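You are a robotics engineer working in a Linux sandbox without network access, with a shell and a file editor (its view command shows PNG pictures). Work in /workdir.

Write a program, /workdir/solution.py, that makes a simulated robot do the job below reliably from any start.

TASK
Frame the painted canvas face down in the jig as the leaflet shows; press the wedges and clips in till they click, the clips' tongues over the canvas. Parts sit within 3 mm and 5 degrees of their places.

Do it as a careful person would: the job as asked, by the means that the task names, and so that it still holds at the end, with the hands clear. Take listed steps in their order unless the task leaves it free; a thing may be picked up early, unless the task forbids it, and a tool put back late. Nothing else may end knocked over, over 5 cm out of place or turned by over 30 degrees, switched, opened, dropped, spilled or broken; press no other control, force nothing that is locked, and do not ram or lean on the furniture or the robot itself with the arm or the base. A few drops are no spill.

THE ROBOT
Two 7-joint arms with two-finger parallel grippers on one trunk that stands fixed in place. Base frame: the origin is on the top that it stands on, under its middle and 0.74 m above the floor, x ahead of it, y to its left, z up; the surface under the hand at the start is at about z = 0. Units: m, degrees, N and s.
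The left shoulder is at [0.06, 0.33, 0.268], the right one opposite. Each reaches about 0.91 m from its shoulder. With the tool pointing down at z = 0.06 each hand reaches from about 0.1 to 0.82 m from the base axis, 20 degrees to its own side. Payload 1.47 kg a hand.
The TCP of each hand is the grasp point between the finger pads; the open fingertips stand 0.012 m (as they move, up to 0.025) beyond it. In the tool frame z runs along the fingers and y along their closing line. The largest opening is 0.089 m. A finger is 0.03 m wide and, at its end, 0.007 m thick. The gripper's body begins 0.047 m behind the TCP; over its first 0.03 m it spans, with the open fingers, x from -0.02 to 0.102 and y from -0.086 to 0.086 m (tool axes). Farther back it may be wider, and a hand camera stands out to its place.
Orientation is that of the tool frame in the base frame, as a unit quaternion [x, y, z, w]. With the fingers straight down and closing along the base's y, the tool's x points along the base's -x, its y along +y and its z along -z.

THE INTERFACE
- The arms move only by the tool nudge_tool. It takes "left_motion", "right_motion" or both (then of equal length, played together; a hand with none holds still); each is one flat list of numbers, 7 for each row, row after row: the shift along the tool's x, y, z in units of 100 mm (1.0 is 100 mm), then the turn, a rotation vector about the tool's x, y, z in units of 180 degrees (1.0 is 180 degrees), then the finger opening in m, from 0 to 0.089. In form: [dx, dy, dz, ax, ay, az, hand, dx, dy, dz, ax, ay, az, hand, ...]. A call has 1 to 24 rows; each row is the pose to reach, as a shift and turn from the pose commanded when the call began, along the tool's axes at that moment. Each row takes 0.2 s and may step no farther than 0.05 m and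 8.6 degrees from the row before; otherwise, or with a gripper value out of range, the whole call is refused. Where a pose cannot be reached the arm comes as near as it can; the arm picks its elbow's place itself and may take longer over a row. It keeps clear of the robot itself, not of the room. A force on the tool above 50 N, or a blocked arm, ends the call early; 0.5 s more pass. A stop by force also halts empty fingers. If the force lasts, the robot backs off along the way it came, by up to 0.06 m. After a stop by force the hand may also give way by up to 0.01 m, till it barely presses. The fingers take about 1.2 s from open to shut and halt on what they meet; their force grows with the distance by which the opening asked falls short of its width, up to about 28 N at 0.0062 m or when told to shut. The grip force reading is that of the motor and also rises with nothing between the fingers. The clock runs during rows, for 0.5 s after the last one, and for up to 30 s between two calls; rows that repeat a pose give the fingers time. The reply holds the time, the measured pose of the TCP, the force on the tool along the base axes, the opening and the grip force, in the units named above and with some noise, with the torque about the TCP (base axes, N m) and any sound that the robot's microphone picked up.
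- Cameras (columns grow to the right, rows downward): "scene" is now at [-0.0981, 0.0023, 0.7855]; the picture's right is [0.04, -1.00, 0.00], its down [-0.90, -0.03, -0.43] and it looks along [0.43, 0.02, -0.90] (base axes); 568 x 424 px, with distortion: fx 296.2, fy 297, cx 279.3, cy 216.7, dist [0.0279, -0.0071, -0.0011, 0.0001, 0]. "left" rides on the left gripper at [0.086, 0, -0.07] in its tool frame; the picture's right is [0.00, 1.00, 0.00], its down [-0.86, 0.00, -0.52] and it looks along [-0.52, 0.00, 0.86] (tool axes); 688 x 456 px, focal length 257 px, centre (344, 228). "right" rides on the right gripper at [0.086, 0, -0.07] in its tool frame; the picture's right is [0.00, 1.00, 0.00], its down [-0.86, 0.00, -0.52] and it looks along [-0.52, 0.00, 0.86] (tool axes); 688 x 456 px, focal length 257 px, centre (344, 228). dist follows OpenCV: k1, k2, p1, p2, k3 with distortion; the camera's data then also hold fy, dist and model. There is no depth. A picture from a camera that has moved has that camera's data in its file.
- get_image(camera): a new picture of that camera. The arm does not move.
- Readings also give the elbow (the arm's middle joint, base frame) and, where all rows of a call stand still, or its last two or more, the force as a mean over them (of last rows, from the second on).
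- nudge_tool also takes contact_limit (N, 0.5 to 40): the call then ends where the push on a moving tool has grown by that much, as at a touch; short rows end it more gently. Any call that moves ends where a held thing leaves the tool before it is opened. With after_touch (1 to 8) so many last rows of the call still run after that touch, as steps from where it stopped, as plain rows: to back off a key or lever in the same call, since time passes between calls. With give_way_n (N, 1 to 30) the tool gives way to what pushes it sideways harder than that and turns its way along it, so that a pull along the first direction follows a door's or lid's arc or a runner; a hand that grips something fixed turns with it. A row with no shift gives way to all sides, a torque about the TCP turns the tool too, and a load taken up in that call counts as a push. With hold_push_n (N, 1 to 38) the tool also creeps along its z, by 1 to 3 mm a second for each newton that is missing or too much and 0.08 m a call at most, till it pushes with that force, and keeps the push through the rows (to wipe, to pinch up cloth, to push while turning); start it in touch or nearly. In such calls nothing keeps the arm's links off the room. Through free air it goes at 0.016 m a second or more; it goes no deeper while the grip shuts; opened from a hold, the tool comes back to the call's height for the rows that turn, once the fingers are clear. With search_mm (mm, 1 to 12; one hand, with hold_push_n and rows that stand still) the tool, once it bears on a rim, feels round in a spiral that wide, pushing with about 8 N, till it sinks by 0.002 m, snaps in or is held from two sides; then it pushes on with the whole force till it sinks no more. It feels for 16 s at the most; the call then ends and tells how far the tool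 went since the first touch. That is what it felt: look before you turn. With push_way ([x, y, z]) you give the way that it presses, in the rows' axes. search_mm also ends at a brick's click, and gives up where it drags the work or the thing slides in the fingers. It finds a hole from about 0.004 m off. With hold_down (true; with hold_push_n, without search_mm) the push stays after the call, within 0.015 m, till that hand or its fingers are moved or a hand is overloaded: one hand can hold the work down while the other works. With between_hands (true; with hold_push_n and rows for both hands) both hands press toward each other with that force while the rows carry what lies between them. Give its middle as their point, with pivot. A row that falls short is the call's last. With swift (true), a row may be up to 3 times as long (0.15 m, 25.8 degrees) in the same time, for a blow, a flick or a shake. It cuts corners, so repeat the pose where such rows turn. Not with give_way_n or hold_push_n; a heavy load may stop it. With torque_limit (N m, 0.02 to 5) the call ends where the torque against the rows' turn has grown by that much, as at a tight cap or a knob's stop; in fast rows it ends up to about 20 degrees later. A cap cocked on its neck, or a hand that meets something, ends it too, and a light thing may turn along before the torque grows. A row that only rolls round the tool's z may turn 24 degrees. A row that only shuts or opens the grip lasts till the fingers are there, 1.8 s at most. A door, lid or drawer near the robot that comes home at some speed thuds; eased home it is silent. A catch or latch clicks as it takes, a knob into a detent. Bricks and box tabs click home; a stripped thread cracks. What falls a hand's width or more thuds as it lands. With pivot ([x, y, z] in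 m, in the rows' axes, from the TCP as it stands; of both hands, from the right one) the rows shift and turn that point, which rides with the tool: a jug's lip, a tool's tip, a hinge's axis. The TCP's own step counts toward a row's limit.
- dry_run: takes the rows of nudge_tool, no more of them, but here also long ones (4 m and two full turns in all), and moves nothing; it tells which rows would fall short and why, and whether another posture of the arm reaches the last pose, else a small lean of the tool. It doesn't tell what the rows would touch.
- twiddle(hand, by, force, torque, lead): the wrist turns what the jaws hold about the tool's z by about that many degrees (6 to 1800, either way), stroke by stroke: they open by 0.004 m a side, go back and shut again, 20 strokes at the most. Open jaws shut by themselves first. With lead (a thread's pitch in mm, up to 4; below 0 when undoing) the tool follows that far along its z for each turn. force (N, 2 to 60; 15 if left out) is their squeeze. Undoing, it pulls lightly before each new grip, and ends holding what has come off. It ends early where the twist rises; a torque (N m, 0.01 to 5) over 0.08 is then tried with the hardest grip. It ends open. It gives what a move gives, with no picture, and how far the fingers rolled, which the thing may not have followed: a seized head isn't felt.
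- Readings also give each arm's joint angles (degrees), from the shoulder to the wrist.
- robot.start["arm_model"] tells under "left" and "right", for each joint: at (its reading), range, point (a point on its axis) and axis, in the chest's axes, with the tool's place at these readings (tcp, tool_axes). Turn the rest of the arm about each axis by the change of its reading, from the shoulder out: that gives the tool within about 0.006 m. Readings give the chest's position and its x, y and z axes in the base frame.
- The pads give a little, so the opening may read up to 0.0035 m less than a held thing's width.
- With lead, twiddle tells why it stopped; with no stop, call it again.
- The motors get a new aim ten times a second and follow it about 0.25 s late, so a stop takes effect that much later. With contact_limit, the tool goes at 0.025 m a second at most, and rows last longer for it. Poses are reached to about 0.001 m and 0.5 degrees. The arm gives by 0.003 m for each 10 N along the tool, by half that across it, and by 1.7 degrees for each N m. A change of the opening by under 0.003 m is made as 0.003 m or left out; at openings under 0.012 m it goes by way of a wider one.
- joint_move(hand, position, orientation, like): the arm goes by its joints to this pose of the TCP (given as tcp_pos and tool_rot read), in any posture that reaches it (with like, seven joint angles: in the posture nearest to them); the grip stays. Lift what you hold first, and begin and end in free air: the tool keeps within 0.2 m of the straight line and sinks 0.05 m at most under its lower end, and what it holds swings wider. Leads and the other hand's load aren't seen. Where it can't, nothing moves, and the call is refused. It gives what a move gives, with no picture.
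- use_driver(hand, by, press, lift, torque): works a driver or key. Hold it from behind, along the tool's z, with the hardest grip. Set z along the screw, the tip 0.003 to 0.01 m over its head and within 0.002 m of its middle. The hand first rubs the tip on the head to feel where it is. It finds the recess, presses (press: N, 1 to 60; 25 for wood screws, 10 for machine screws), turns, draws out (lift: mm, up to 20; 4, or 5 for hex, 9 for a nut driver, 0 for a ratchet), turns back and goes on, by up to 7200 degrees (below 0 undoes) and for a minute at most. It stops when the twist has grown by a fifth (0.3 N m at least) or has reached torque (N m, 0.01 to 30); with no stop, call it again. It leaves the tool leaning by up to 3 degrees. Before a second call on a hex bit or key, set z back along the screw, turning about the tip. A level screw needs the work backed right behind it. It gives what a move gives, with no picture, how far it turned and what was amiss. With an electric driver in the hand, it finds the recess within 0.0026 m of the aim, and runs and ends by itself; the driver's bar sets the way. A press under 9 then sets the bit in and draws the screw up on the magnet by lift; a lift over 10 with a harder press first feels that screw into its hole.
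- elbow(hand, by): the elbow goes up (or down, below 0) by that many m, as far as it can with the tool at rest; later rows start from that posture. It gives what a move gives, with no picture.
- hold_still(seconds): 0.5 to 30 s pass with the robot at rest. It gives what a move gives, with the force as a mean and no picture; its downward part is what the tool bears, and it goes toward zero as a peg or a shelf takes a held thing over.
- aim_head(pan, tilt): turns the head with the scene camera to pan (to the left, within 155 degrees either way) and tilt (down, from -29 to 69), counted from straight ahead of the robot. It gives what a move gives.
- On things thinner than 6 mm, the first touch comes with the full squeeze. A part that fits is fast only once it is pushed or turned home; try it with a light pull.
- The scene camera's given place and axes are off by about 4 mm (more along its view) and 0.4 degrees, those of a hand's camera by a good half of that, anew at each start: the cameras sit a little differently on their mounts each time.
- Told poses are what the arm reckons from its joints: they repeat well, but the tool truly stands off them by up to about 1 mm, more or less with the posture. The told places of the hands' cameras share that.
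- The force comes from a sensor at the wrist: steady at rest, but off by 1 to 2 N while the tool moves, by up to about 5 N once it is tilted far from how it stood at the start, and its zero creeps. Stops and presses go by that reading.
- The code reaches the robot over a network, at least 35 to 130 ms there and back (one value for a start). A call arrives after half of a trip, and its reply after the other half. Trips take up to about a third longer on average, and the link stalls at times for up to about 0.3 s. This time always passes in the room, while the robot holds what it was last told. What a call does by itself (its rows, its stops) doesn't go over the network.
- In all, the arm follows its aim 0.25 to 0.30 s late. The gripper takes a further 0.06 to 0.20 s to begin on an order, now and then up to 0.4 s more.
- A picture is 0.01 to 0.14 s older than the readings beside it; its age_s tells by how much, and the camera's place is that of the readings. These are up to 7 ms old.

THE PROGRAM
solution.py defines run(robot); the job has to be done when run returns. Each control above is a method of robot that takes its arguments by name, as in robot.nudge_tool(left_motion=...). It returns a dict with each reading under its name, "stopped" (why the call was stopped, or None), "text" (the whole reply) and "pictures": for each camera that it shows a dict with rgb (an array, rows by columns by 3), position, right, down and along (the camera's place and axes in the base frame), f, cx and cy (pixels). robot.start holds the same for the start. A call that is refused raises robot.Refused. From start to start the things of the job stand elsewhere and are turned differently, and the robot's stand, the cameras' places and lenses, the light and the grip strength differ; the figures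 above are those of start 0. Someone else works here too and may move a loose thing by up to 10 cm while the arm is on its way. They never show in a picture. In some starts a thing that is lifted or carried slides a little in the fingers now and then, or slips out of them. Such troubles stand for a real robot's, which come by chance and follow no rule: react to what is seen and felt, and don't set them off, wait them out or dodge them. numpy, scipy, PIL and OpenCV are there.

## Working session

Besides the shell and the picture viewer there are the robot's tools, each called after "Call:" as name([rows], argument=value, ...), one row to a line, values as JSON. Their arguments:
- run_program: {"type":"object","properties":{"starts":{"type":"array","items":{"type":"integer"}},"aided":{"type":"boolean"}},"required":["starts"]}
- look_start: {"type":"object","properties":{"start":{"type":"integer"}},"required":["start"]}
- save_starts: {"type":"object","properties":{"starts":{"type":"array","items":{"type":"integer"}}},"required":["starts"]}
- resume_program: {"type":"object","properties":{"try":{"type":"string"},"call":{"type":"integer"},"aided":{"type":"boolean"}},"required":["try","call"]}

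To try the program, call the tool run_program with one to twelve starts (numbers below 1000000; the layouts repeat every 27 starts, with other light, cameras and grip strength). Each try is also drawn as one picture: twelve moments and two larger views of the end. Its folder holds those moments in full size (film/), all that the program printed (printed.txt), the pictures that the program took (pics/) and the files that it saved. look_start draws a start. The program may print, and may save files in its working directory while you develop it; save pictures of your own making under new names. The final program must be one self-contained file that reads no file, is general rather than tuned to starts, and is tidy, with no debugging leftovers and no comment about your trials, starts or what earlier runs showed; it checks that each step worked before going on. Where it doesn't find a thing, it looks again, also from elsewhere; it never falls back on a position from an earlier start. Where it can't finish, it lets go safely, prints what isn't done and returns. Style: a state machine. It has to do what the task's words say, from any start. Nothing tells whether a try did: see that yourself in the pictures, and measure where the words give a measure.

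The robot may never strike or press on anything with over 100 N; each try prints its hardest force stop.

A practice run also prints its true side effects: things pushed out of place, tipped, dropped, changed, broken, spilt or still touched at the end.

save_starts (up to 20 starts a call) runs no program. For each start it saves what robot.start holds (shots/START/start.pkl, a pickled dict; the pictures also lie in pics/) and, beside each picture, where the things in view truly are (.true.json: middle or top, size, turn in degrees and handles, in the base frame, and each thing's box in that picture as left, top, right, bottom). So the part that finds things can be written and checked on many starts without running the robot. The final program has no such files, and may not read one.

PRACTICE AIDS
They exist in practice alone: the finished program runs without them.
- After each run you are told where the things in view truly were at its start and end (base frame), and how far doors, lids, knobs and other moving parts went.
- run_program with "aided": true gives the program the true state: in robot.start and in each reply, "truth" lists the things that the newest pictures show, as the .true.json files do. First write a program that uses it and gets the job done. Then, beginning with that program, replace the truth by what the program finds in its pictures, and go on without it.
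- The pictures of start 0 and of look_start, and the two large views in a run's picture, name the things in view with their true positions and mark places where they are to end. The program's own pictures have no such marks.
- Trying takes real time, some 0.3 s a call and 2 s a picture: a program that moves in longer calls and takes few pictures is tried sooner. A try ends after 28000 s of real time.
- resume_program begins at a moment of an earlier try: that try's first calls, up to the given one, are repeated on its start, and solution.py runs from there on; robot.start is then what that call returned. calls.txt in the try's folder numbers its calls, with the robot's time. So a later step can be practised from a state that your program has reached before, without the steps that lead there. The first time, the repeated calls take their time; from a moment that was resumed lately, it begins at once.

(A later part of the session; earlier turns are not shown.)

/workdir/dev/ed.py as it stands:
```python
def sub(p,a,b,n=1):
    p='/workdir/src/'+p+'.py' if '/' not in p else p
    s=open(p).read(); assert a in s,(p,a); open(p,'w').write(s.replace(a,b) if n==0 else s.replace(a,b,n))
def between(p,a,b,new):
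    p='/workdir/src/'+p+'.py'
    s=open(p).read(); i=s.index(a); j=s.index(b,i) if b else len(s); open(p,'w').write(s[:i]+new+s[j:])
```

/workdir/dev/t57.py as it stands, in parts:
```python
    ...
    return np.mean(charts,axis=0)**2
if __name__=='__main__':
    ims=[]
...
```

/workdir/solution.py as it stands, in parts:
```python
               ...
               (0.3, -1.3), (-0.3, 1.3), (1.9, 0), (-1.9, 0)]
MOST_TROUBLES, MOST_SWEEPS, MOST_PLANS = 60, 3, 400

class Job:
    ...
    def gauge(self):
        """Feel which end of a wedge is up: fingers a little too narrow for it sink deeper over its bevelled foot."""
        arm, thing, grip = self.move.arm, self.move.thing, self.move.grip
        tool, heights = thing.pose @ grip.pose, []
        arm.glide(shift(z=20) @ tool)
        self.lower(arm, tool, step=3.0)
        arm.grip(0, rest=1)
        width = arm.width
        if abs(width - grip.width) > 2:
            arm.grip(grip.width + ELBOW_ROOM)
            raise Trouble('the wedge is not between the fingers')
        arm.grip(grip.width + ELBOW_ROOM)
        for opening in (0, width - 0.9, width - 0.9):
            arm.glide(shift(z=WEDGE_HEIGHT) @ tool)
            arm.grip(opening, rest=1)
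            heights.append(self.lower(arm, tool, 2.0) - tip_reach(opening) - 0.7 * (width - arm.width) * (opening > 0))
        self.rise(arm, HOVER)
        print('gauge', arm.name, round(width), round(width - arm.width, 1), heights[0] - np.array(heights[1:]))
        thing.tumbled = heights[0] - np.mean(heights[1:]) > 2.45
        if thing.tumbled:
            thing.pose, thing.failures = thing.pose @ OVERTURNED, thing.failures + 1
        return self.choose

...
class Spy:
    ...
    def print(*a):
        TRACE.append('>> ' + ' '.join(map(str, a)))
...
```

Call:
run_program(starts=[49,27,32,44,45,52], aided=true)

```text
start 49: the program ran to its end; ended at 906 s after 512 calls; force stops 0; side effects: none; picture: runs/054_start49/film.png
truly, at the start (base frame, m): frame molding middle [0.28, 0.391, 0.009], turned -175.0 degrees; frame molding middle [0.292, 0.459, 0.009], turned 179.0 degrees; frame molding middle [0.238, -0.013, 0.009], turned -11.0 degrees; frame molding middle [0.468, -0.01, 0.009], turned 87.0 degrees; painted canvas middle [0.317, -0.24, 0.013], turned -102.0 degrees; corner wedge middle [0.481, 0.334, 0.008], turned -5.0 degrees; canvas clip middle [0.25, 0.73, 0.008], turned 99.0 degrees; corner wedge middle [0.145, 0.503, 0.008], turned -98.0 degrees; canvas clip middle [0.25, 0.522, 0.008], turned 166.0 degrees; corner wedge middle [0.066, 0.618, 0.008], turned 63.0 degrees; canvas clip middle [0.484, 0.454, 0.008], turned 133.0 degrees; corner wedge middle [0.146, 0.449, 0.008], turned 97.0 degrees; canvas clip middle [0.502, 0.641, 0.008], turned 149.0 degrees; felt pad middle [0.317, -0.24, 0.002], turned -102.0 degrees; framing leaflet middle [0.611, 0.313, 0.133], turned -91.0 degrees; clip block middle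 [0.35, 0.62, 0.007], turned -90.0 degrees
truly, at the end (base frame, m): frame molding middle [0.306, 0.289, 0.021], turned 180.0 degrees; frame molding middle [0.217, 0.201, 0.021], turned -90.0 degrees; frame molding middle [0.306, 0.112, 0.021], turned 0.0 degrees; frame molding middle [0.394, 0.2, 0.021], turned 90.0 degrees; painted canvas middle [0.306, 0.201, 0.028], turned -90.0 degrees; corner wedge middle [0.395, 0.111, 0.027], turned 0.0 degrees; canvas clip middle [0.387, 0.2, 0.031], turned 90.0 degrees; corner wedge middle [0.217, 0.112, 0.027], turned 90.0 degrees; canvas clip middle [0.306, 0.282, 0.031], turned 180.0 degrees; corner wedge middle [0.394, 0.289, 0.027], turned -90.0 degrees; canvas clip middle [0.224, 0.201, 0.031], turned -90.0 degrees; corner wedge middle [0.217, 0.289, 0.027], turned -180.0 degrees; canvas clip middle [0.306, 0.118, 0.031], turned 0.0 degrees; clip block middle [0.351, 0.62, 0.007], turned -90.0 degrees
Trouble: the wedge is not in the fingers
calls 512 looks 83 cpu 82 troubles 1

start 27: the program ran to its end; ended at 857 s after 479 calls; force stops 0; side effects: none; picture: runs/054_start27/film.png
truly, at the start (base frame, m): 
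truly, at the end (base frame, m): frame molding middle [0.306, 0.088, 0.021], turned -180.0 degrees; frame molding middle [0.394, -0.001, 0.021], turned 90.0 degrees; frame molding middle [0.305, -0.089, 0.021], turned 0.0 degrees; frame molding middle [0.217, -0.001, 0.021], turned -90.0 degrees; painted canvas middle [0.305, 0.0, 0.028], turned -90.0 degrees; corner wedge middle [0.217, 0.088, 0.027], turned -180.0 degrees; canvas clip middle [0.387, -0.001, 0.031], turned 90.0 degrees; corner wedge middle [0.394, -0.089, 0.027], turned 0.0 degrees; canvas clip middle [0.305, -0.082, 0.031], turned 0.0 degrees; corner wedge middle [0.394, 0.088, 0.027], turned 90.0 degrees; canvas clip middle [0.224, -0.001, 0.031], turned -90.0 degrees; corner wedge middle [0.217, -0.09, 0.027], turned 90.0 degrees; canvas clip middle [0.306, 0.081, 0.031], turned -180.0 degrees; felt pad middle [0.353, -0.448, 0.002], turned -92.0 degrees; clip block middle [0.35, 0.42, 0.007], turned -90.0 degrees

calls 479 looks 79 cpu 91 troubles 0

start 32: the program ran to its end; ended at 923 s after 513 calls; force stops 0; side effects: none; picture: runs/054_start32/film.png
truly, at the start (base frame, m): frame molding middle [0.328, 0.068, 0.009], turned 167.0 degrees; frame molding middle [0.326, 0.146, 0.009], turned -179.0 degrees; frame molding middle [0.326, -0.285, 0.009], turned 4.0 degrees; frame molding middle [0.292, -0.351, 0.009], turned 3.0 degrees; painted canvas middle [0.232, -0.545, 0.013], turned -58.0 degrees; corner wedge middle [0.228, 0.2, 0.008], turned -21.0 degrees; canvas clip middle [0.468, 0.006, 0.008], turned -41.0 degrees; corner wedge middle [0.166, 0.184, 0.008], turned -26.0 degrees; canvas clip middle [0.207, 0.292, 0.008], turned -22.0 degrees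; canvas clip middle [0.485, 0.364, 0.008], turned -3.0 degrees; corner wedge middle [0.207, 0.38, 0.008], turned 171.0 degrees; canvas clip middle [0.471, 0.187, 0.008], turned -109.0 degrees; framing leaflet middle [0.608, -0.119, 0.133], turned -92.0 degrees; clip block middle [0.35, 0.32, 0.007], turned -90.0 degrees
truly, at the end (base frame, m): frame molding middle [0.306, -0.012, 0.021], turned -180.0 degrees; frame molding middle [0.394, -0.1, 0.021], turned 90.0 degrees; frame molding middle [0.305, -0.189, 0.021], turned 0.0 degrees; frame molding middle [0.217, -0.101, 0.021], turned -90.0 degrees; painted canvas middle [0.306, -0.1, 0.028], turned 0.0 degrees; corner wedge middle [0.216, -0.19, 0.027], turned 90.0 degrees; canvas clip middle [0.305, -0.182, 0.031], turned 0.0 degrees; corner wedge middle [0.217, -0.011, 0.027], turned 0.0 degrees; canvas clip middle [0.223, -0.101, 0.031], turned -90.0 degrees; corner wedge middle [0.394, -0.189, 0.027], turned 0.0 degrees; canvas clip middle [0.387, -0.1, 0.031], turned 90.0 degrees; corner wedge middle [0.394, -0.011, 0.027], turned 90.0 degrees; canvas clip middle [0.306, -0.018, 0.031], turned -180.0 degrees; felt pad middle [0.233, -0.546, 0.002], turned -58.0 degrees; clip block middle [0.35, 0.32, 0.007], turned -90.0 degrees
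Trouble: the wedge is not in the fingers
calls 513 looks 87 cpu 111 troubles 1

start 44: the program ran to its end; ended at 839 s after 479 calls; force stops 0; side effects: none; picture: runs/054_start44/film.png
truly, at the start (base frame, m): frame molding middle [0.373, 0.107, 0.009], turned -163.0 degrees; frame molding middle [0.369, 0.431, 0.009], turned 17.0 degrees; frame molding middle [0.241, -0.263, 0.009], turned 171.0 degrees; frame molding middle [0.249, -0.362, 0.009], turned 12.0 degrees; painted canvas middle [0.341, -0.552, 0.013], turned -103.0 degrees; corner wedge middle [0.116, 0.092, 0.008], turned -83.0 degrees; canvas clip middle [0.259, 0.259, 0.008], turned 162.0 degrees; corner wedge middle [0.068, 0.128, 0.008], turned 20.0 degrees; canvas clip middle [0.091, 0.225, 0.008], turned -176.0 degrees; corner wedge middle [0.518, 0.285, 0.008], turned 56.0 degrees; canvas clip middle [0.437, 0.191, 0.008], turned 132.0 degrees; corner wedge middle [0.135, 0.035, 0.008], turned 67.0 degrees; canvas clip middle [0.465, 0.024, 0.008], turned 27.0 degrees; framing leaflet middle [0.613, -0.203, 0.133], turned -89.0 degrees; clip block middle [0.35, 0.32, 0.007], turned -90.0 degrees
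truly, at the end (base frame, m): frame molding middle [0.306, -0.012, 0.021], turned -180.0 degrees; frame molding middle [0.306, -0.189, 0.021], turned 0.0 degrees; frame molding middle [0.394, -0.101, 0.021], turned 90.0 degrees; frame molding middle [0.217, -0.101, 0.021], turned -90.0 degrees; painted canvas middle [0.305, -0.101, 0.028], turned -90.0 degrees; corner wedge middle [0.217, -0.012, 0.027], turned 0.0 degrees; canvas clip middle [0.224, -0.101, 0.031], turned -90.0 degrees; corner wedge middle [0.217, -0.19, 0.027], turned 91.0 degrees; canvas clip middle [0.306, -0.182, 0.031], turned 0.0 degrees; corner wedge middle [0.395, -0.189, 0.027], turned 0.0 degrees; canvas clip middle [0.306, -0.019, 0.031], turned -180.0 degrees; corner wedge middle [0.394, -0.012, 0.027], turned 90.0 degrees; canvas clip middle [0.387, -0.101, 0.031], turned 91.0 degrees; felt pad middle [0.341, -0.552, 0.002], turned -103.0 degrees; blue watercolor pan middle [0.335, 0.908, 0.008], turned -84.0 degrees; clip block middle [0.35, 0.32, 0.007], turned -90.0 degrees

calls 479 looks 78 cpu 79 troubles 0

start 45: the program ran to its end; ended at 864 s after 481 calls; force stops 0; side effects: none; picture: runs/054_start45/film.png
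truly, at the start (base frame, m): frame molding middle [0.274, 0.095, 0.009], turned -176.0 degrees; frame molding middle [0.315, 0.158, 0.009], turned 180.0 degrees; frame molding middle [0.357, -0.289, 0.009], turned 1.0 degrees; frame molding middle [0.278, -0.383, 0.009], turned -2.0 degrees; painted canvas middle [0.374, -0.545, 0.013], turned -81.0 degrees; corner wedge middle [0.177, 0.151, 0.008], turned 78.0 degrees; canvas clip middle [0.133, 0.232, 0.008], turned -104.0 degrees; corner wedge middle [0.304, 0.257, 0.008], turned 43.0 degrees; canvas clip middle [0.094, 0.155, 0.008], turned 168.0 degrees; corner wedge middle [0.549, 0.122, 0.008], turned -62.0 degrees; canvas clip middle [0.301, 0.381, 0.008], turned -38.0 degrees; corner wedge middle [0.331, 0.21, 0.008], turned -83.0 degrees; canvas clip middle [0.576, 0.214, 0.008], turned 64.0 degrees; clip block middle [0.35, 0.32, 0.007], turned -90.0 degrees; framing leaflet middle [0.606, -0.165, 0.133], turned -91.0 degrees
truly, at the end (base frame, m): frame molding middle [0.306, -0.012, 0.021], turned -180.0 degrees; frame molding middle [0.394, -0.101, 0.021], turned 90.0 degrees; frame molding middle [0.305, -0.189, 0.021], turned 0.0 degrees; frame molding middle [0.217, -0.101, 0.021], turned -90.0 degrees; painted canvas middle [0.305, -0.101, 0.028], turned 0.0 degrees; corner wedge middle [0.217, -0.012, 0.027], turned -180.0 degrees; canvas clip middle [0.387, -0.101, 0.031], turned 90.0 degrees; corner wedge middle [0.216, -0.19, 0.027], turned 90.0 degrees; canvas clip middle [0.305, -0.182, 0.031], turned 0.0 degrees; corner wedge middle [0.394, -0.189, 0.027], turned -180.0 degrees; canvas clip middle [0.223, -0.101, 0.031], turned -90.0 degrees; corner wedge middle [0.394, -0.012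, 0.027], turned -90.0 degrees; canvas clip middle [0.306, -0.019, 0.031], turned -180.0 degrees; felt pad middle [0.374, -0.545, 0.002], turned -81.0 degrees; blue watercolor pan middle [0.335, 0.908, 0.008], turned -84.0 degrees; clip block middle [0.348, 0.32, 0.007], turned -90.0 degrees

calls 481 looks 81 cpu 86 troubles 0

start 52: the program ran to its end; ended at 884 s after 483 calls; force stops 0; side effects: none; picture: runs/054_start52/film.png
truly, at the start (base frame, m): frame molding middle [0.237, 0.111, 0.009], turned 9.0 degrees; frame molding middle [0.339, 0.183, 0.009], turned -1.0 degrees; frame molding middle [0.22, -0.238, 0.009], turned -1.0 degrees; frame molding middle [0.307, -0.322, 0.009], turned 5.0 degrees; painted canvas middle [0.283, -0.497, 0.013], turned -75.0 degrees; corner wedge middle [0.505, 0.353, 0.008], turned -81.0 degrees; canvas clip middle [0.211, 0.253, 0.008], turned 143.0 degrees; corner wedge middle [0.454, 0.418, 0.008], turned -179.0 degrees; canvas clip middle [0.148, 0.409, 0.008], turned 29.0 degrees; corner wedge middle [0.353, 0.255, 0.008], turned 38.0 degrees; canvas clip middle [0.141, 0.481, 0.008], turned 173.0 degrees; corner wedge middle [0.298, 0.475, 0.008], turned -176.0 degrees; canvas clip middle [0.222, 0.314, 0.01], turned -103.0 degrees; framing leaflet middle [0.558, -0.106, 0.133], turned -91.0 degrees; blue watercolor pan middle [0.285, 0.958, 0.008], turned -84.0 degrees; brush rest middle [0.365, 1.0, 0.007], turned -90.0 degrees
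truly, at the end (base frame, m): frame molding middle [0.344, -0.051, 0.021], turned 90.0 degrees; frame molding middle [0.255, -0.139, 0.021], turned 0.0 degrees; frame molding middle [0.256, 0.037, 0.021], turned 180.0 degrees; frame molding middle [0.167, -0.051, 0.021], turned -90.0 degrees; painted canvas middle [0.255, -0.051, 0.028], turned 0.0 degrees; corner wedge middle [0.344, 0.038, 0.027], turned -90.0 degrees; canvas clip middle [0.255, 0.031, 0.031], turned 180.0 degrees; corner wedge middle [0.167, 0.038, 0.027], turned -180.0 degrees; canvas clip middle [0.255, -0.132, 0.031], turned 0.0 degrees; corner wedge middle [0.344, -0.139, 0.027], turned 0.0 degrees; canvas clip middle [0.337, -0.051, 0.031], turned 90.0 degrees; corner wedge middle [0.166, -0.14, 0.027], turned -90.0 degrees; canvas clip middle [0.173, -0.051, 0.031], turned -90.0 degrees; felt pad middle [0.283, -0.497, 0.002], turned -75.0 degrees; clip block middle [0.313, 0.345, 0.007], turned -99.0 degrees
Trouble: the fingers met something above the clip
calls 483 looks 80 cpu 81 troubles 1
```

```bash
cd /workdir/dev; ./ts.sh '054*' | grep -o "^054_start[0-9]*\| [!tfNSh][^|]*\| PUT?" | tr '\n' ' '
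```

```text
054_start27  S2  054_start32  S1   t1 t2   !wedge is not in the fingers   t1   S1  054_start44  t1   t1   S1  054_start45  t1  054_start49  t1   !wedge is not in the fingers   S1   t1 t2   f2.2  054_start52  t1   !fingers met something above the clip   t1  
```

```bash
cd /workdir; cat src/a_geom.py; cat src/h_run.py
```

```text
"""Frame the painted canvas face down in the jig: mouldings, wedges, canvas, clips.

Lengths are in mm, angles in degrees unless noted, and poses are 4x4 matrices in the base frame.
Everything is found with the two hand cameras, by fitting the edges of solid models to their
pictures. The job itself is the state machine in the class Job, at the end of the file.
"""
import contextlib
import functools
import heapq
import itertools
import math
from dataclasses import dataclass, replace

import cv2
import numpy as np
from numpy.lib.stride_tricks import sliding_window_view
from scipy.optimize import linprog
from scipy.spatial import ConvexHull
from scipy.spatial.transform import Rotation

X, Y, Z = np.eye(3)


class Trouble(Exception):
    """A step did not go as planned; the job lets go, looks again and tries anew."""


# ------------------------------------------------------------------ rigid motions

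def make_pose(rotation, position):
    pose = np.eye(4)
    pose[:3, :3], pose[:3, 3] = rotation, position
    return pose


def shift(x=0.0, y=0.0, z=0.0):
    return make_pose(np.eye(3), (x, y, z))


def turn(axis, degrees):
    return twist(np.r_[0.0, 0.0, 0.0, np.asarray(axis, float) * math.radians(degrees)])


def twist(six):
    """The pose given by a shift and a rotation vector in radians."""
    return make_pose(cv2.Rodrigues(np.array(six[3:], float))[0], six[:3])


def untwist(pose):
    return np.r_[pose[:3, 3], Rotation.from_matrix(pose[:3, :3]).as_rotvec()]


def inverse(pose):
    return make_pose(pose[:3, :3].T, -pose[:3, :3].T @ pose[:3, 3])


def apply(pose, points):
    return np.asarray(points, float) @ pose[:3, :3].T + pose[:3, 3]


def apply_many(poses, points):
    return points @ poses[:, :3, :3].transpose(0, 2, 1) + poses[:, None, :3, 3]


def unit(vectors):
    return vectors / np.maximum(np.linalg.norm(vectors, axis=-1, keepdims=True), 1e-12)


def align(source, target):
    """The shortest turn that takes one unit vector to another."""
    axis = np.cross(source, target)
    if np.linalg.norm(axis) < 1e-9:
        axis = np.cross(source, Y if abs(source[1]) < 0.9 else X)
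    return turn(unit(axis), math.degrees(math.acos(np.clip(source @ target, -1.0, 1.0))))


def mean_pose(poses):
    """The mean of poses that lie close together."""
    return poses[0] @ twist(np.mean([untwist(inverse(poses[0]) @ pose) for pose in poses], axis=0))


def apart(first, second):
    """The distance and the angle between two poses."""
    gap = untwist(inverse(first) @ second)
    return np.linalg.norm(gap[:3]), math.degrees(np.linalg.norm(gap[3:]))


# ------------------------------------------------------------------ convex solids

def prism(outline, bottom, top, top_outline=None):
    top_outline = outline if top_outline is None else top_outline
    return np.array([(*p, bottom) for p in outline] + [(*p, top) for p in top_outline], float)


def box(*ranges):
    """Every combination of the given coordinates."""
    return np.stack(np.meshgrid(*ranges, indexing='ij'), axis=-1).reshape(-1, len(ranges)).astype(float)


def circle(radius, x=0.0, y=0.0, sides=12):
    angles = (np.arange(sides) + 0.5) * 2 * np.pi / sides
    return np.c_[x + radius * np.cos(angles), y + radius * np.sin(angles)]


def sphere(count):
    """Directions spread evenly over all of space."""
    heights, angles = np.linspace(-1, 1, 2 * count + 1)[1::2], np.arange(count) * np.pi * (3 - 5 ** 0.5)
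    return np.c_[np.sqrt(1 - heights[:, None] ** 2) * np.c_[np.cos(angles), np.sin(angles)], heights]


def level_grid(middle, half, step):
    """A square of level points around a middle, laid out like the pixels of a picture."""
    cells = np.arange(-half, half + step / 2, step)
    return middle + np.stack([*np.meshgrid(cells, cells), np.zeros((len(cells),) * 2)], axis=-1)


def loop(outline, z):
    """The segments of a closed level line."""
    corners = np.c_[np.asarray(outline, float), np.full(len(outline), z)]
    return list(zip(corners, np.roll(corners, -1, axis=0)))


class Solids:
    """Convex solids, kept as one list of bounding planes and the place where each solid begins."""

    def __init__(self, faces):
        self.faces = list(faces)
        self.planes = np.concatenate(self.faces)
        self.starts = np.cumsum([0] + [len(planes) for planes in self.faces[:-1]])

    @classmethod
    def around(cls, corner_sets):
        return cls(np.unique(ConvexHull(c).equations.round(6) + 0.0, axis=0) for c in corner_sets)

    @classmethod
    def joined(cls, groups):
        return cls(planes for group in groups for planes in group.faces)

    def moved(self, pose):
        back = inverse(pose)
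        return Solids(planes @ back for planes in self.faces)

    def distance(self, points):
        """A lower bound for each point's distance from the solids, negative inside them."""
        heights = self.planes[:, :3] @ points.reshape(-1, 3).T + self.planes[:, 3:]
        return np.maximum.reduceat(heights, self.starts).min(axis=0).reshape(points.shape[:-1])

    def _spans(self, points, ends, skin):
        """At which shares of the way from each point to its end each solid, shrunk by skin, begins and ends."""
        depth = -(self.planes[:, :3] @ points.T + self.planes[:, 3:] + skin)
        slope = self.planes[:, :3] @ (ends - points).T
        share = depth / np.where(np.abs(slope) < 1e-9, 1e-9, slope)
        enter = np.maximum.reduceat(np.where(slope <= -1e-9, share, 0.0), self.starts)
        leave = np.minimum.reduceat(np.where(slope > -1e-9, share, 1.0), self.starts)
        return np.maximum(enter, 0.0), np.minimum(leave, 1.0)

    def hide(self, points, eye):
        """Whether a solid lies between each point and the eye."""
        enter, leave = self._spans(points, eye, 0.03)
        return (leave > enter).any(axis=0)

    def top(self, points):
        """The height of the solids at each point's place on the bench, up to 100."""
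        feet = points * (1, 1, 0)
        enter, leave = self._spans(feet, feet + 100 * Z, -0.03)
        return 100 * np.where(leave > enter, leave, 0.0).max(axis=0)


class Shape:
    """A union of convex solids with sample points along its edges and over its faces."""

    def __init__(self, corner_sets, step, lines=(), coarse=None):
        self.corner_sets = [np.asarray(corners, float) for corners in corner_sets]
        self.corners, self.step, self.lines = np.concatenate(self.corner_sets), step, lines
        self.middle = (self.corners.min(axis=0) + self.corners.max(axis=0)) / 2
        self.radius = np.linalg.norm(self.corners - self.middle, axis=1).max()
        self.solids = Solids.around(self.corner_sets)
        self.coarse = self.solids if coarse is None else Solids.around(coarse)
        hulls = [ConvexHull(corners) for corners in self.corner_sets]
        self._sample_edges(hulls, lines, step)
        self._sample_faces(hulls, 1.5 * step)

    def squeezed(self, pose, share):
        """This shape at a pose, squeezed along y to a share of its width."""
        corner_sets, lines = ([apply(pose, points) * (1, share, 1) for points in group]
                              for group in (self.corner_sets, self.lines))
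        return Shape(corner_sets, self.step, lines)

    def edges_seen(self, eye, every=1):
        """The edge points that an eye sees, and which of them lie where the surface turns away."""
        facing = (self.sides[:, ::every] * (eye - self.points[::every])).sum(axis=2) > 0
        outline = facing[0] != facing[1]
        seen = outline | ~self.rounded[::every]
        seen[seen] = ~self.solids.hide(self.points[::every][seen], eye)
        return np.flatnonzero(seen) * every, outline[seen]

    def _sample_edges(self, hulls, lines, step):
        edges = [(a, b, np.zeros(3), np.zeros(3)) for a, b in lines]
        for hull in hulls:
            normals = hull.equations[:, :3]
            for i, neighbours in enumerate(hull.neighbors):
                for j in neighbours:
                    if j > i and normals[i] @ normals[j] < 0.9999:
                        a, b = hull.points[np.intersect1d(hull.simplices[i], hull.simplices[j])]
                        edges.append((a, b, normals[i], normals[j]))
        rows = []
        for a, b, first, second in edges:
            length = np.linalg.norm(b - a)
            count = max(int(length / step), int(length > 0.7))
            rows += [(a + (b - a) * (k + 0.5) / count, (b - a) / length, first, second)
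                     for k in range(count)]
        points, tangents, first, second = np.array(rows).transpose(1, 0, 2)
        # Where solids only join, exactly half or all of a small ring around the edge is inside.
        u = unit(np.cross(tangents, (0.31, 0.53, 0.79)))
        v = np.cross(tangents, u)
        ring = np.array([points + 0.1 * (c * u + s * v) for c, s in circle(1.0, sides=36)])
        inside = (self.solids.distance(ring) < 0).sum(axis=0)
        real = ((np.abs(inside - 18) > 1) & (inside < 35)) | ~first.any(axis=1)
        self.points, self.tangents = points[real], tangents[real]
        self.sides = np.stack([first[real], second[real]])
        self.rounded = (self.sides[0] * self.sides[1]).sum(axis=1) > 0.8

    def _sample_faces(self, hulls, step):
        random = np.random.default_rng(0)
        points, normals = [], []
        for hull in hulls:
            for triangle, plane in zip(hull.points[hull.simplices], hull.equations):
                area = np.linalg.norm(np.cross(*(triangle[1:] - triangle[0]))) / 2
                count = int(area / step ** 2 + random.random())
                points.append(random.dirichlet(np.ones(3), count) @ triangle)
                normals.append(np.tile(plane[:3], (count, 1)))
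        points, normals = np.concatenate(points), np.concatenate(normals)
        outside = self.solids.distance(points + 0.1 * normals) > 0
        self.skin, self.skin_normals = points[outside], normals[outside]




def run(robot):
    job = Job(robot)
    job.run(job.survey)
```

```bash
cd /workdir; cat src/c_vision.py; grep -n "print(" src/[a-h]_*.py | cut -c1-120
```

```text
# ------------------------------------------------------------------ pictures and edge fitting

BODY_ROW = 408      # the gripper's body fills the picture from about this row down
MAT_COLOUR = np.array([0.82, 1.0, 0.71])


def camera_pose(picture):
    axes = np.c_[picture['right'], picture['down'], picture['along']]
    return make_pose(Rotation.from_matrix(axes).as_matrix(), 1000 * np.asarray(picture['position']))


def ramp(values, low, high):
    return np.clip((values - low) / (high - low), 0, 1)


def grown(image, reach):
    """The largest value within so many pixels of each pixel."""
    return cv2.dilate(image, np.ones((2 * reach + 1,) * 2, np.uint8))


def white_balance(rgb):
    """The gains that take a camera's colour cast out, judged by the lighter half of the green mat."""
    pixels = cv2.blur(rgb.astype(np.float32), (5, 5))[::4, ::4].reshape(-1, 3) + 1
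    red, green, blue = pixels.T
    mat = pixels[(green > 1.12 * np.sqrt(red * blue)) & (green > 0.93 * red) & (green > 25)]
    if len(mat) < 0.03 * len(pixels):
        return np.ones(3, np.float32)
    colour = np.median(mat[mat[:, 1] >= np.median(mat[:, 1])], axis=0)
    return (MAT_COLOUR * colour[1] / colour).astype(np.float32)


def colour_shares(rgb):
    """For each pixel, how much it looks like the green mat, like wood, white or dark, and how it stands out."""
    red, green, blue = np.moveaxis(cv2.GaussianBlur(rgb, (0, 0), 0.6), 2, 0)
    light = (red + green + blue) / 3
    mat = ramp((green - (red + blue) / 2) / (light + 10), 0.06, 0.15) * ramp(green / (red + 1), 0.75, 0.85)
    mat_light = np.median(light[mat > 0.9]) if (mat > 0.9).mean() > 0.03 else 65.0
    wood = (1 - mat) * ramp((red - blue) / (red + blue + 20), 0.15, 0.23) * ramp(light / mat_light, 0.6, 0.9)
    white = (1 - mat - wood) * ramp(light / min(mat_light, 100), 1.4, 1.9)
    usual = cv2.medianBlur(cv2.resize(light, None, fx=0.2, fy=0.2).clip(0, 255).astype(np.uint8), 21)
    relative = light / (cv2.resize(usual, light.shape[::-1]) + 1.0)
    return {'mat': mat, 'wood': wood, 'white': white, 'dark': 1 - mat - wood - white,
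            'lighter': np.maximum(white, ramp(relative, 0.9, 1.15)), 'darker': (1 - white) * ramp(relative, 1.45, 1.1)}


def sample_image(image, pixels):
    """Bilinear samples of an image at a two-dimensional array of (column, row) pairs."""
    return cv2.remap(image, pixels.astype(np.float32), None, cv2.INTER_LINEAR,
                     borderMode=cv2.BORDER_REPLICATE)


class View:
    """One picture of a hand camera, with the place from which it was taken."""

    def __init__(self, arm, picture):
        self.arm, self.opening = arm, arm.width
        self.told = make_pose(camera_pose(picture)[:3, :3] @ arm.mount[:3, :3].T, arm.pose[:3, 3] + arm.error)
        self.focal, self.centre = picture['f'], np.array([picture['cx'], picture['cy']]) - 0.5
        self.rgb = picture['rgb']
        self.size = self.rgb.shape[:2]
        self.soft = cv2.GaussianBlur(np.sqrt(self.rgb.astype(np.float32) + 4), (0, 0), 0.6)
        self.grain = float(np.median(np.linalg.norm(np.diff(self.soft[:BODY_ROW:3], axis=1), axis=2)))
        self.colours = colour_shares(self.rgb * arm.gains)
        self.slopes = self._slopes()
        self.mat = self._mat()
        self.mask_hand()

    @property
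    def tool(self):
        return shift(*-self.arm.error) @ self.told

    @property
    def camera(self):
        return self.tool @ self.arm.mount @ self.arm.correction

    @property
    def eye(self):
        return self.camera[:3, 3]

    def _slopes(self):
        """The change of colour along the rows and along the columns, in units of its usual size."""
        blurred = cv2.GaussianBlur(self.soft, (0, 0), 0.8)
        slopes = np.array([cv2.Sobel(blurred, -1, 1, 0), cv2.Sobel(blurred, -1, 0, 1)])
        return slopes / (np.median(np.sqrt((slopes[:, :BODY_ROW:2, ::2] ** 2).sum(axis=(0, 3)))) + 0.07)

    def _mat(self):
        """Which pixels show the mat: those of its colour, and shadows that no edge parts from them."""
        calm = ((self.slopes ** 2).sum(axis=(0, 3)) < 2.2 ** 2).astype(np.uint8)
        labels = cv2.connectedComponents(cv2.erode(calm, np.ones((3, 3), np.uint8)), connectivity=4)[1]
        green = np.bincount(labels.ravel(), self.colours['mat'].ravel() - 0.4) > 0
        return np.maximum(grown((green[labels] & (labels > 0)).astype(np.uint8), 2), self.colours['mat'])

    def mask_hand(self):
        """Mark the pixels that show neither the hand nor the picture's border."""
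        hand = self.silhouette(finger_corners(self.opening), self.tool, self.arm.slack)
        hand[BODY_ROW:], hand[:3], hand[:, :3], hand[:, -3:] = True, True, True, True
        self.free = ~hand

    def project(self, points):
        """The pixels of these points and their depths."""
        local = apply(inverse(self.camera), points)
        return self.centre + self.focal * local[..., :2] / np.maximum(local[..., 2:], 5.0), local[..., 2]

    def ground(self, pixel, height):
        """The point at this height that a pixel shows."""
        ray = self.camera[:3, :3] @ np.r_[(np.asarray(pixel) - self.centre) / self.focal, 1.0]
        return self.eye + ray * (height - self.eye[2]) / min(ray[2], -0.05)

    def at(self, image, pixels, *layers):
        """The nearest values of a picture-sized array, or of the given layers in a stack of them."""
        column, row = np.moveaxis(np.rint(pixels).astype(int), -1, 0)
        return image[(*layers, row.clip(0, self.size[0] - 1), column.clip(0, self.size[1] - 1))]

    def shows(self, points, screens=()):
        """Whether these points are in the picture, with neither the hand nor a screen before them."""
        pixels, depth = self.project(points)
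        shown = (depth > 20) & self.at(self.free, pixels)
        for solids in screens:
            shown[shown] = ~solids.hide(points[shown], self.eye)
        return shown

    def silhouette(self, corner_sets, pose, grow=0):
        """The pixels that these solids cover, widened by grow pixels."""
        mask = np.zeros(self.size, np.uint8)
        for corners in corner_sets:
            pixels, depth = self.project(apply(pose, corners))
            if depth.max() > 20:
                outline = cv2.convexHull(np.rint(pixels * 16).astype(np.int32))
                cv2.fillConvexPoly(mask, outline, 1, shift=4)
        return grown(mask, grow) > 0

    def find_edges(self, pixels, normals, reach):
        """The offset along each normal to the most likely edge within reach, and that edge's weight."""
        offsets = np.arange(-reach - 1, reach + 1.01, 0.5)
        across = pixels[:, None] + offsets[:, None] * normals[:, None]
        along = normals[:, None, ::-1] * (-1.5, 1.5)
        profile = sum(sample_image(self.soft, across + k * along) for k in (-1, 0, 1)) / 3
        slope = np.linalg.norm(profile[:, 2:] - profile[:, :-2], axis=2)
        offsets, middle = offsets[2:-2], slope[:, 1:-1]
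        peaks = (middle >= slope[:, :-2]) & (middle > slope[:, 2:])
        liking = peaks * np.sqrt(np.maximum(middle - self.grain, 0)) * np.exp(-(offsets / reach) ** 2)
        best, rows = liking.argmax(axis=1), np.arange(len(pixels))
        before, peak, after = (slope[rows, best + k] for k in range(3))
        fine = np.clip((before - after) / np.minimum(before - 2 * peak + after, -1e-6), -1, 1)
        weight = np.clip((peak - 1.5 * self.grain - 0.05) / 0.7, 0, 1) * (liking.max(axis=1) > 0)
        return offsets[best] + 0.25 * fine, weight


@dataclass
class Edges:
    """Model edge points matched in one picture; gains are pixels across the edge for each mm."""
    points: np.ndarray
    gains: np.ndarray
    offsets: np.ndarray
    strengths: np.ndarray   # how clear an edge was found
    lengths: np.ndarray     # how little each bit of edge is foreshortened
    outline: np.ndarray     # whether each lies where the surface turns away from the camera

    @property
    def weights(self):
        return self.strengths * self.lengths

    @property
    def counts(self):
        """How much each point has to say on whether the model is there."""
        return self.lengths * np.where(self.outline, 1.0, 0.3)

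    def support(self, tolerance):
        return np.minimum(4 * self.strengths, 1) * np.exp(-(self.offsets / tolerance) ** 2)

    def jacobian(self, frame):
        """How the edges move in the picture when the model shifts and turns in this frame."""
        moments = np.cross(self.points - frame[:3, 3], self.gains)
        return np.c_[self.gains @ frame[:3, :3], moments @ frame[:3, :3]]


def match_edges(view, shape, pose, reach, screens=()):
    camera = view.camera
    seen, outline = shape.edges_seen(apply(inverse(pose), camera[:3, 3]))
    used = view.shows(apply(pose, shape.points[seen]), screens)
    points, tangents = apply(pose, shape.points[seen[used]]), shape.tangents[seen[used]] @ pose[:3, :3].T
    if not len(points):
        return Edges(points, points, *np.zeros((4, 0)))
    pixels, depth = view.project(points)
    along = view.project(points + 0.1 * tangents)[0] - pixels
    normals = unit(along)[:, ::-1] * (-1, 1)
    gains = np.c_[normals * view.focal, -(normals * (pixels - view.centre)).sum(axis=1)] / depth[:, None]
    lengths = np.minimum(np.linalg.norm(along, axis=1) * depth / (0.1 * view.focal), 1)
    return Edges(points, gains @ camera[:3, :3].T, *view.find_edges(pixels, normals, reach), lengths, outline[used])


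def robust_step(jacobian, offsets, weights, spread, moved, scale):
    """A least-squares step that ignores stray edges and keeps to a prior with the given spread."""
    prior, step = (0.7 / spread) ** 2, np.zeros(len(spread))
    for widening in (3, 1.5, 1, 1):
        trust = weights / (1 + ((offsets - jacobian @ step) / (widening * scale)) ** 2) ** 2
        step = np.linalg.solve(jacobian.T @ (jacobian * trust[:, None]) + np.diag(prior),
                               jacobian.T @ (trust * offsets) - prior * moved)
    return step


def spread_of(shifts, turns):
    return np.maximum(np.r_[shifts, np.radians(turns)], 1e-6)


LYING = spread_of((10, 10, 0), (0, 0, 15))
FLOATING = spread_of((10, 10, 6), (0, 0, 15))
TUMBLED = spread_of((10, 10, 5), (10, 10, 15))
SETTLED = spread_of((0.5, 0.5, 0), (0, 0, 0.4))
STEADY = spread_of((1, 0.1, 0.1), (0.1, 0.1, 0.1))
SLID = spread_of((4, 0.1, 1.5), (0.1, 0.3, 0.1))
SWUNG = spread_of((4, 0, 1.5), (0, 5, 0))


def edge_step(found, jacobians, spread, moved, reach):
    return robust_step(np.concatenate(jacobians), np.concatenate([edges.offsets for edges in found]),
                       np.concatenate([edges.weights for edges in found]), spread, moved, reach / 3)


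def fit_pose(shape, pose, views, spread=LYING, reaches=(5, 4, 3, 2, 2), screens=(), axes=np.eye(3)):
    """Move a model onto its edges in the pictures; spread is its freedom along and about the axes."""
    moved = np.zeros(6)
    for reach in reaches:
        frame = make_pose(axes, apply(pose, shape.middle))
        found = [match_edges(view, shape, pose, reach, screens) for view in views]
        step = edge_step(found, [edges.jacobian(frame) for edges in found], spread, moved, reach)
        pose, moved = frame @ twist(step) @ inverse(frame) @ pose, moved + step
    return pose


def edge_support(shape, pose, view, screens=()):
    """The share of a model's edges that a picture bears out, for the worst of three directions."""
    edges = match_edges(view, shape, pose, 3, screens)
    support, bearing = edges.support(1.5), (unit(edges.gains) @ pose[:3, :3]) ** 2 * edges.counts[:, None]
    slack = 0.01 * bearing.sum() + 1e-6
    return ((support @ bearing + slack * support.sum() / max(len(support), 1)) / (bearing.sum(axis=0) + slack)).min()


def mean_support(shape, pose, view, screens=()):
    """The share of a model's edges that a picture bears out closely."""
    edges = match_edges(view, shape, pose, 3, screens)
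    return edges.support(1.2) @ edges.counts / (edges.counts.sum() + 1)


def fit_held(shape, held, view):
    """The pose of a part in the tool frame; it counts as slid or turned only on clear evidence."""
    tool, small = view.tool, shape.radius < 50
    best = fit_pose(shape, tool @ held, [view], STEADY if small else SWUNG, axes=tool[:3, :3])
    support = mean_support(shape, best, view)
    pitches = (0, -5, 5, -10, 10) if not small else (0, -8, 8, -16, 16) if support < 0.35 else (0,)
    for across, along, pitch in itertools.product((0, -5, 5), (0, 5), pitches) if support < 0.75 else ():
        slid = tool @ shift(across, 0, along + 18) @ turn(Y, pitch) @ shift(z=-18) @ held
        pose = fit_pose(shape, slid, [view], SLID if small else SWUNG, (8, 6, 4, 3, 2, 2), axes=tool[:3, :3])
        rival = mean_support(shape, pose, view) - 0.1 - 0.1 * small * (pitch != 0)
        if rival > support:
            best, support = pose, rival
    if small:       # a picture hardly tells how far away a small part is
        ray, expected = (apply(pose, shape.middle) - view.eye for pose in (best, tool @ held))
        best = shift(*unit(ray) * np.linalg.norm(expected) - ray) @ best
    return inverse(tool) @ best, support


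def has_shifted(shape, pose, view):
    """Whether a large part between the open fingers lies elsewhere along them than it should."""
    along = unit(np.cross(view.tool[:3, 1], Z))
    poses = [fit_pose(shape, shift(*way * along) @ pose, [view], reaches=(8, 6, 4, 3, 2))
             for way in range(-96, 97, 12)]
    best = max(poses, key=lambda each: mean_support(shape, each, view) - 0.05 * (apart(each, pose)[0] > 5))
    return apart(best, pose)[0] > 5


def fit_mount(arm, jig_pose, views, moved):
    """Fit the jig and the camera's place on its mount together, from a first guess of how both are off."""
    spread = np.r_[LYING, spread_of((3, 3, 4), (0.4, 0.4, 0.4))]
    jig_pose, arm.correction = jig_pose @ twist(moved[:6]), twist(moved[6:])
    for reach in (10, 8, 6, 4, 3, 2, 2):
        found = [match_edges(view, SHAPES['jig'], jig_pose, reach) for view in views]
        jacobians = [np.c_[edges.jacobian(jig_pose), -edges.jacobian(view.camera)] for edges, view in zip(found, views)]
        step = edge_step(found, jacobians, spread, moved, reach)
        jig_pose, arm.correction, moved = jig_pose @ twist(step[:6]), arm.correction @ twist(step[6:]), moved + step
    return sum(mean_support(SHAPES['jig'], jig_pose, view) for view in views), moved, jig_pose


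def calibrate(arm, jig_pose, views):
    """Find how a hand camera truly sits on its mount from pictures of the jig; gives the jig's pose."""
    best = fit_mount(arm, jig_pose, views, np.zeros(12))
    # The jig has parallel edges close together, so that a fit may catch on the wrong ones.
    for (index, size), sign in itertools.product(((5, 0.02), (6, 4), (7, 4), (8, 4)), (-1, 1)):
        rival = fit_mount(arm, jig_pose, views, best[1] + sign * size * np.eye(12)[index])
        best = max(best, rival, key=lambda fit: fit[0])
    arm.correction = twist(best[1][6:])
    return best[2]


src/e_scene.py:418:        print('sits', thing.kind, d6(seat, pose), round(off, 1), round(score, 2), round(share, 2))
src/g_job.py:43:                print('Trouble:', trouble)
src/g_job.py:266:        print('gauge', arm.name, round(width), round(width - arm.width, 1), heights[0] - np.array(heigh
src/g_job.py:310:        print('held', thing.kind, d6(before, self.held), round(support, 2), 'err', arm.error)
src/g_job.py:337:        print('feel', round(early, 1), arm.force)
src/g_job.py:361:        print('gap', kind, move.seat, self.tries, round(gap, 1), round(move.grip.short, 1), arm.force)
src/g_job.py:380:        print('square', way, move.arm.force, move.arm.reply['stopped'])
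src/g_job.py:412:            print('put', thing in self.scene.things, d6(self.move.target, thing.pose), round(thing.scor
src/g_job.py:431:        print('touch', round(gap, 1))
src/g_job.py:442:                print(force, round(arm.pose[2, 3] - tool[2, 3] + 1, 1), arm.force, arm.clicks - clicks)
src/g_job.py:463:                print(f'Not sure that {thing.kind} {thing.seat[1] + 1} sits as it should.')
src/g_job.py:499:        print('Not done:', ', '.join(f'{self.undone(kind)} of {COUNTS[kind]} {kind}' for kind in STEPS 
```

```bash
cd /workdir/dev; python3 - <<'P'
from ed import *
sub('g_job',"""MOST_TROUBLES, MOST_SWEEPS""","""BEVEL_SINK = 2.45       # fingers that sink deeper than this over a wedge have met its foot
MOST_TROUBLES, MOST_SWEEPS""")
sub('g_job',"np.mean(heights[1:]) > 2.45","np.mean(heights[1:]) > BEVEL_SINK")
P
cat > build.py <<'P'
import sys,glob,os,re
DEBUG=re.compile(r"^ +print\(('(sits|gauge|held|feel|gap|square|put|touch)'|force,).*\n",re.M)
def source(tail=None):
    parts=[open(f).read() for f in sorted(glob.glob('/workdir/src/[a-h]_*.py'))]
    s='\n\n\n'.join(p.strip('\n') for p in parts)+'\n'
    if tail:
        for t in tail.split(','): s+='\n\n'+open('/workdir/src/%s.py'%t).read()
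    else: s=DEBUG.sub('',s)
    return s.rstrip()+'\n'
if __name__=='__main__':
    open('/workdir/solution.py','w').write(source(sys.argv[1] if len(sys.argv)>1 else None))
P
python3 build.py; cd ..; grep -n "print(" solution.py | cut -c1-100; wc -l solution.py; awk 'length>120{print FILENAME":"NR": "length}' solution.py | wc -l;  awk 'length>120{print NR": "$0}' solution.py; python3 -m pyflakes solution.py 2>&1 | head -3
cat > dev/lint.py <<'P'
import ast,re,collections,builtins,symtable
src=open('/workdir/solution.py').read();tree=ast.parse(src)
words=collections.Counter(re.findall(r'[A-Za-z_]\w*',re.sub(r'#.*|"""[\s\S]*?"""','',src)))
defs=set()
for n in ast.walk(tree):
    if isinstance(n,(ast.FunctionDef,ast.ClassDef)): defs.add(n.name)
    if isinstance(n,ast.Name) and isinstance(n.ctx,ast.Store): defs.add(n.id)
    if isinstance(n,ast.Attribute) and isinstance(n.ctx,ast.Store): defs.add(n.attr)
    if isinstance(n,ast.alias): defs.add(n.asname or n.name)
print('once',[d for d in defs if words[d]<2])
loaded={n.attr for n in ast.walk(tree) if isinstance(n,ast.Attribute) and isinstance(n.ctx,ast.Load)}
print('attrs never read',{n.attr for n in ast.walk(tree) if isinstance(n,ast.Attribute) and isinstance(n.ctx,ast.Store)}-loaded)
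for f in ast.walk(tree):
    if isinstance(f,ast.FunctionDef):
        st={n.id for n in ast.walk(f) if isinstance(n,ast.Name) and isinstance(n.ctx,ast.Store)}|{a.arg for a in f.args.args}
        ld={n.id for n in ast.walk(f) if isinstance(n,ast.Name) and isinstance(n.ctx,ast.Load)}
        if st-ld-{'_','self'}: print('unused in',f.name,st-ld-{'_','self'})
top=symtable.symtable(src,'s','exec');g={s.get_name() for s in top.get_symbols() if s.is_assigned() or s.is_imported()}|set(dir(builtins))
def walk(t):
    for s in t.get_symbols():
        if s.is_global() and s.get_name() not in g: print('undefined',s.get_name(),t.get_name())
    for c in t.get_children(): walk(c)
walk(top)
P
python3 dev/lint.py
```

```text
1820:                print('Trouble:', trouble)
2232:                print(f'Not sure that {thing.kind} {thing.seat[1] + 1} sits as it should.')
2268:        print('Not done:', ', '.join(f'{self.undone(kind)} of {COUNTS[kind]} {kind}' for kind i
2286 solution.py
17
787:         return self._call(self.robot.nudge_tool, goals[-1], **{self.name + '_motion': np.ravel(rows).tolist()}, **options)
941:     outline = cv2.convexHull(corners[corners[:, 2] < corners[:, 2].min() + 45, :2].astype(np.float32))[:, 0].astype(float)
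1092:         trials += [(values[k], shift(*lifted[k]) @ pose) for k in {np.argmax(values * (quarters == q)) for q in range(4)}]
1169:         return places + self.mat_places(thing, [unit(rest + 0.4 * up) for rest in rests[kind]] if kind in SMALL else [Z])
1182:         strains = [np.maximum(np.abs(np.linalg.norm(self.cells - arm.base, axis=1) - 450) - 160, 0) for arm in self.arms]
1194:         grid = [np.array([x, y, 0.0]) for k, y in enumerate(range(-720, 721, 240)) for x in (130, 330, 530)[::(-1) ** k]]
1293:                 yield [pose for ups in (RESTS[kind], slants) for pose in perched_poses(kind, ups, views, answers, relief, place)]
1316:         if score >= GOOD_MATCH and (distance < 1.2 * share * thing.seen_from or apart(pose, thing.pose)[0] > distance / 80):
1506:     for allowed in [offsets[:, 0] == side for side in range(-20, 21, 5)] if pinch.rough else [np.abs(offsets[:, 0]) <= 16]:
1520:         yield Pinch(frame[:3, 0], apply(frame, middle), width, [shape.skin[::9]], float(heading % 90 > 0), width - 6, True)
1662:         hindering = [other for other in self.scene.things if other.loose and other.kind in PINCHES and other not in loose
1759:             return all((room(joints[first::6]) > needs[first::6]).all() for first in (3, 0, 5, 2, 4, 1) if first < count)
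1786: ON_RIM = {'moulding': STOP_TOP - PLATE_TOP, 'wedge': SEAT_RIM['wedge'], 'canvas': SEAT_RIM['canvas'], 'clip': PIN_LENGTH}
1940:         tools = [spot @ turn(Z, heading) @ shift(along, 0, 1) @ DOWNWARD for heading in range(0, 360, 45) for along in (0, 40)]
2004:         return COUNTS[kind] - sum(thing.framed and (thing.home or kind not in SMALL) for thing in self.scene.of_kind(kind))
2007:         return next((thing for thing in self.scene.things if thing.kind in SMALL and thing.framed and not thing.home), None)
2268:         print('Not done:', ', '.join(f'{self.undone(kind)} of {COUNTS[kind]} {kind}' for kind in STEPS if self.undone(kind)))
python3.13: No module named pyflakes
once []
attrs never read {'force'}
undefined self top
undefined points top
undefined feet top
undefined enter top
undefined leave top
```

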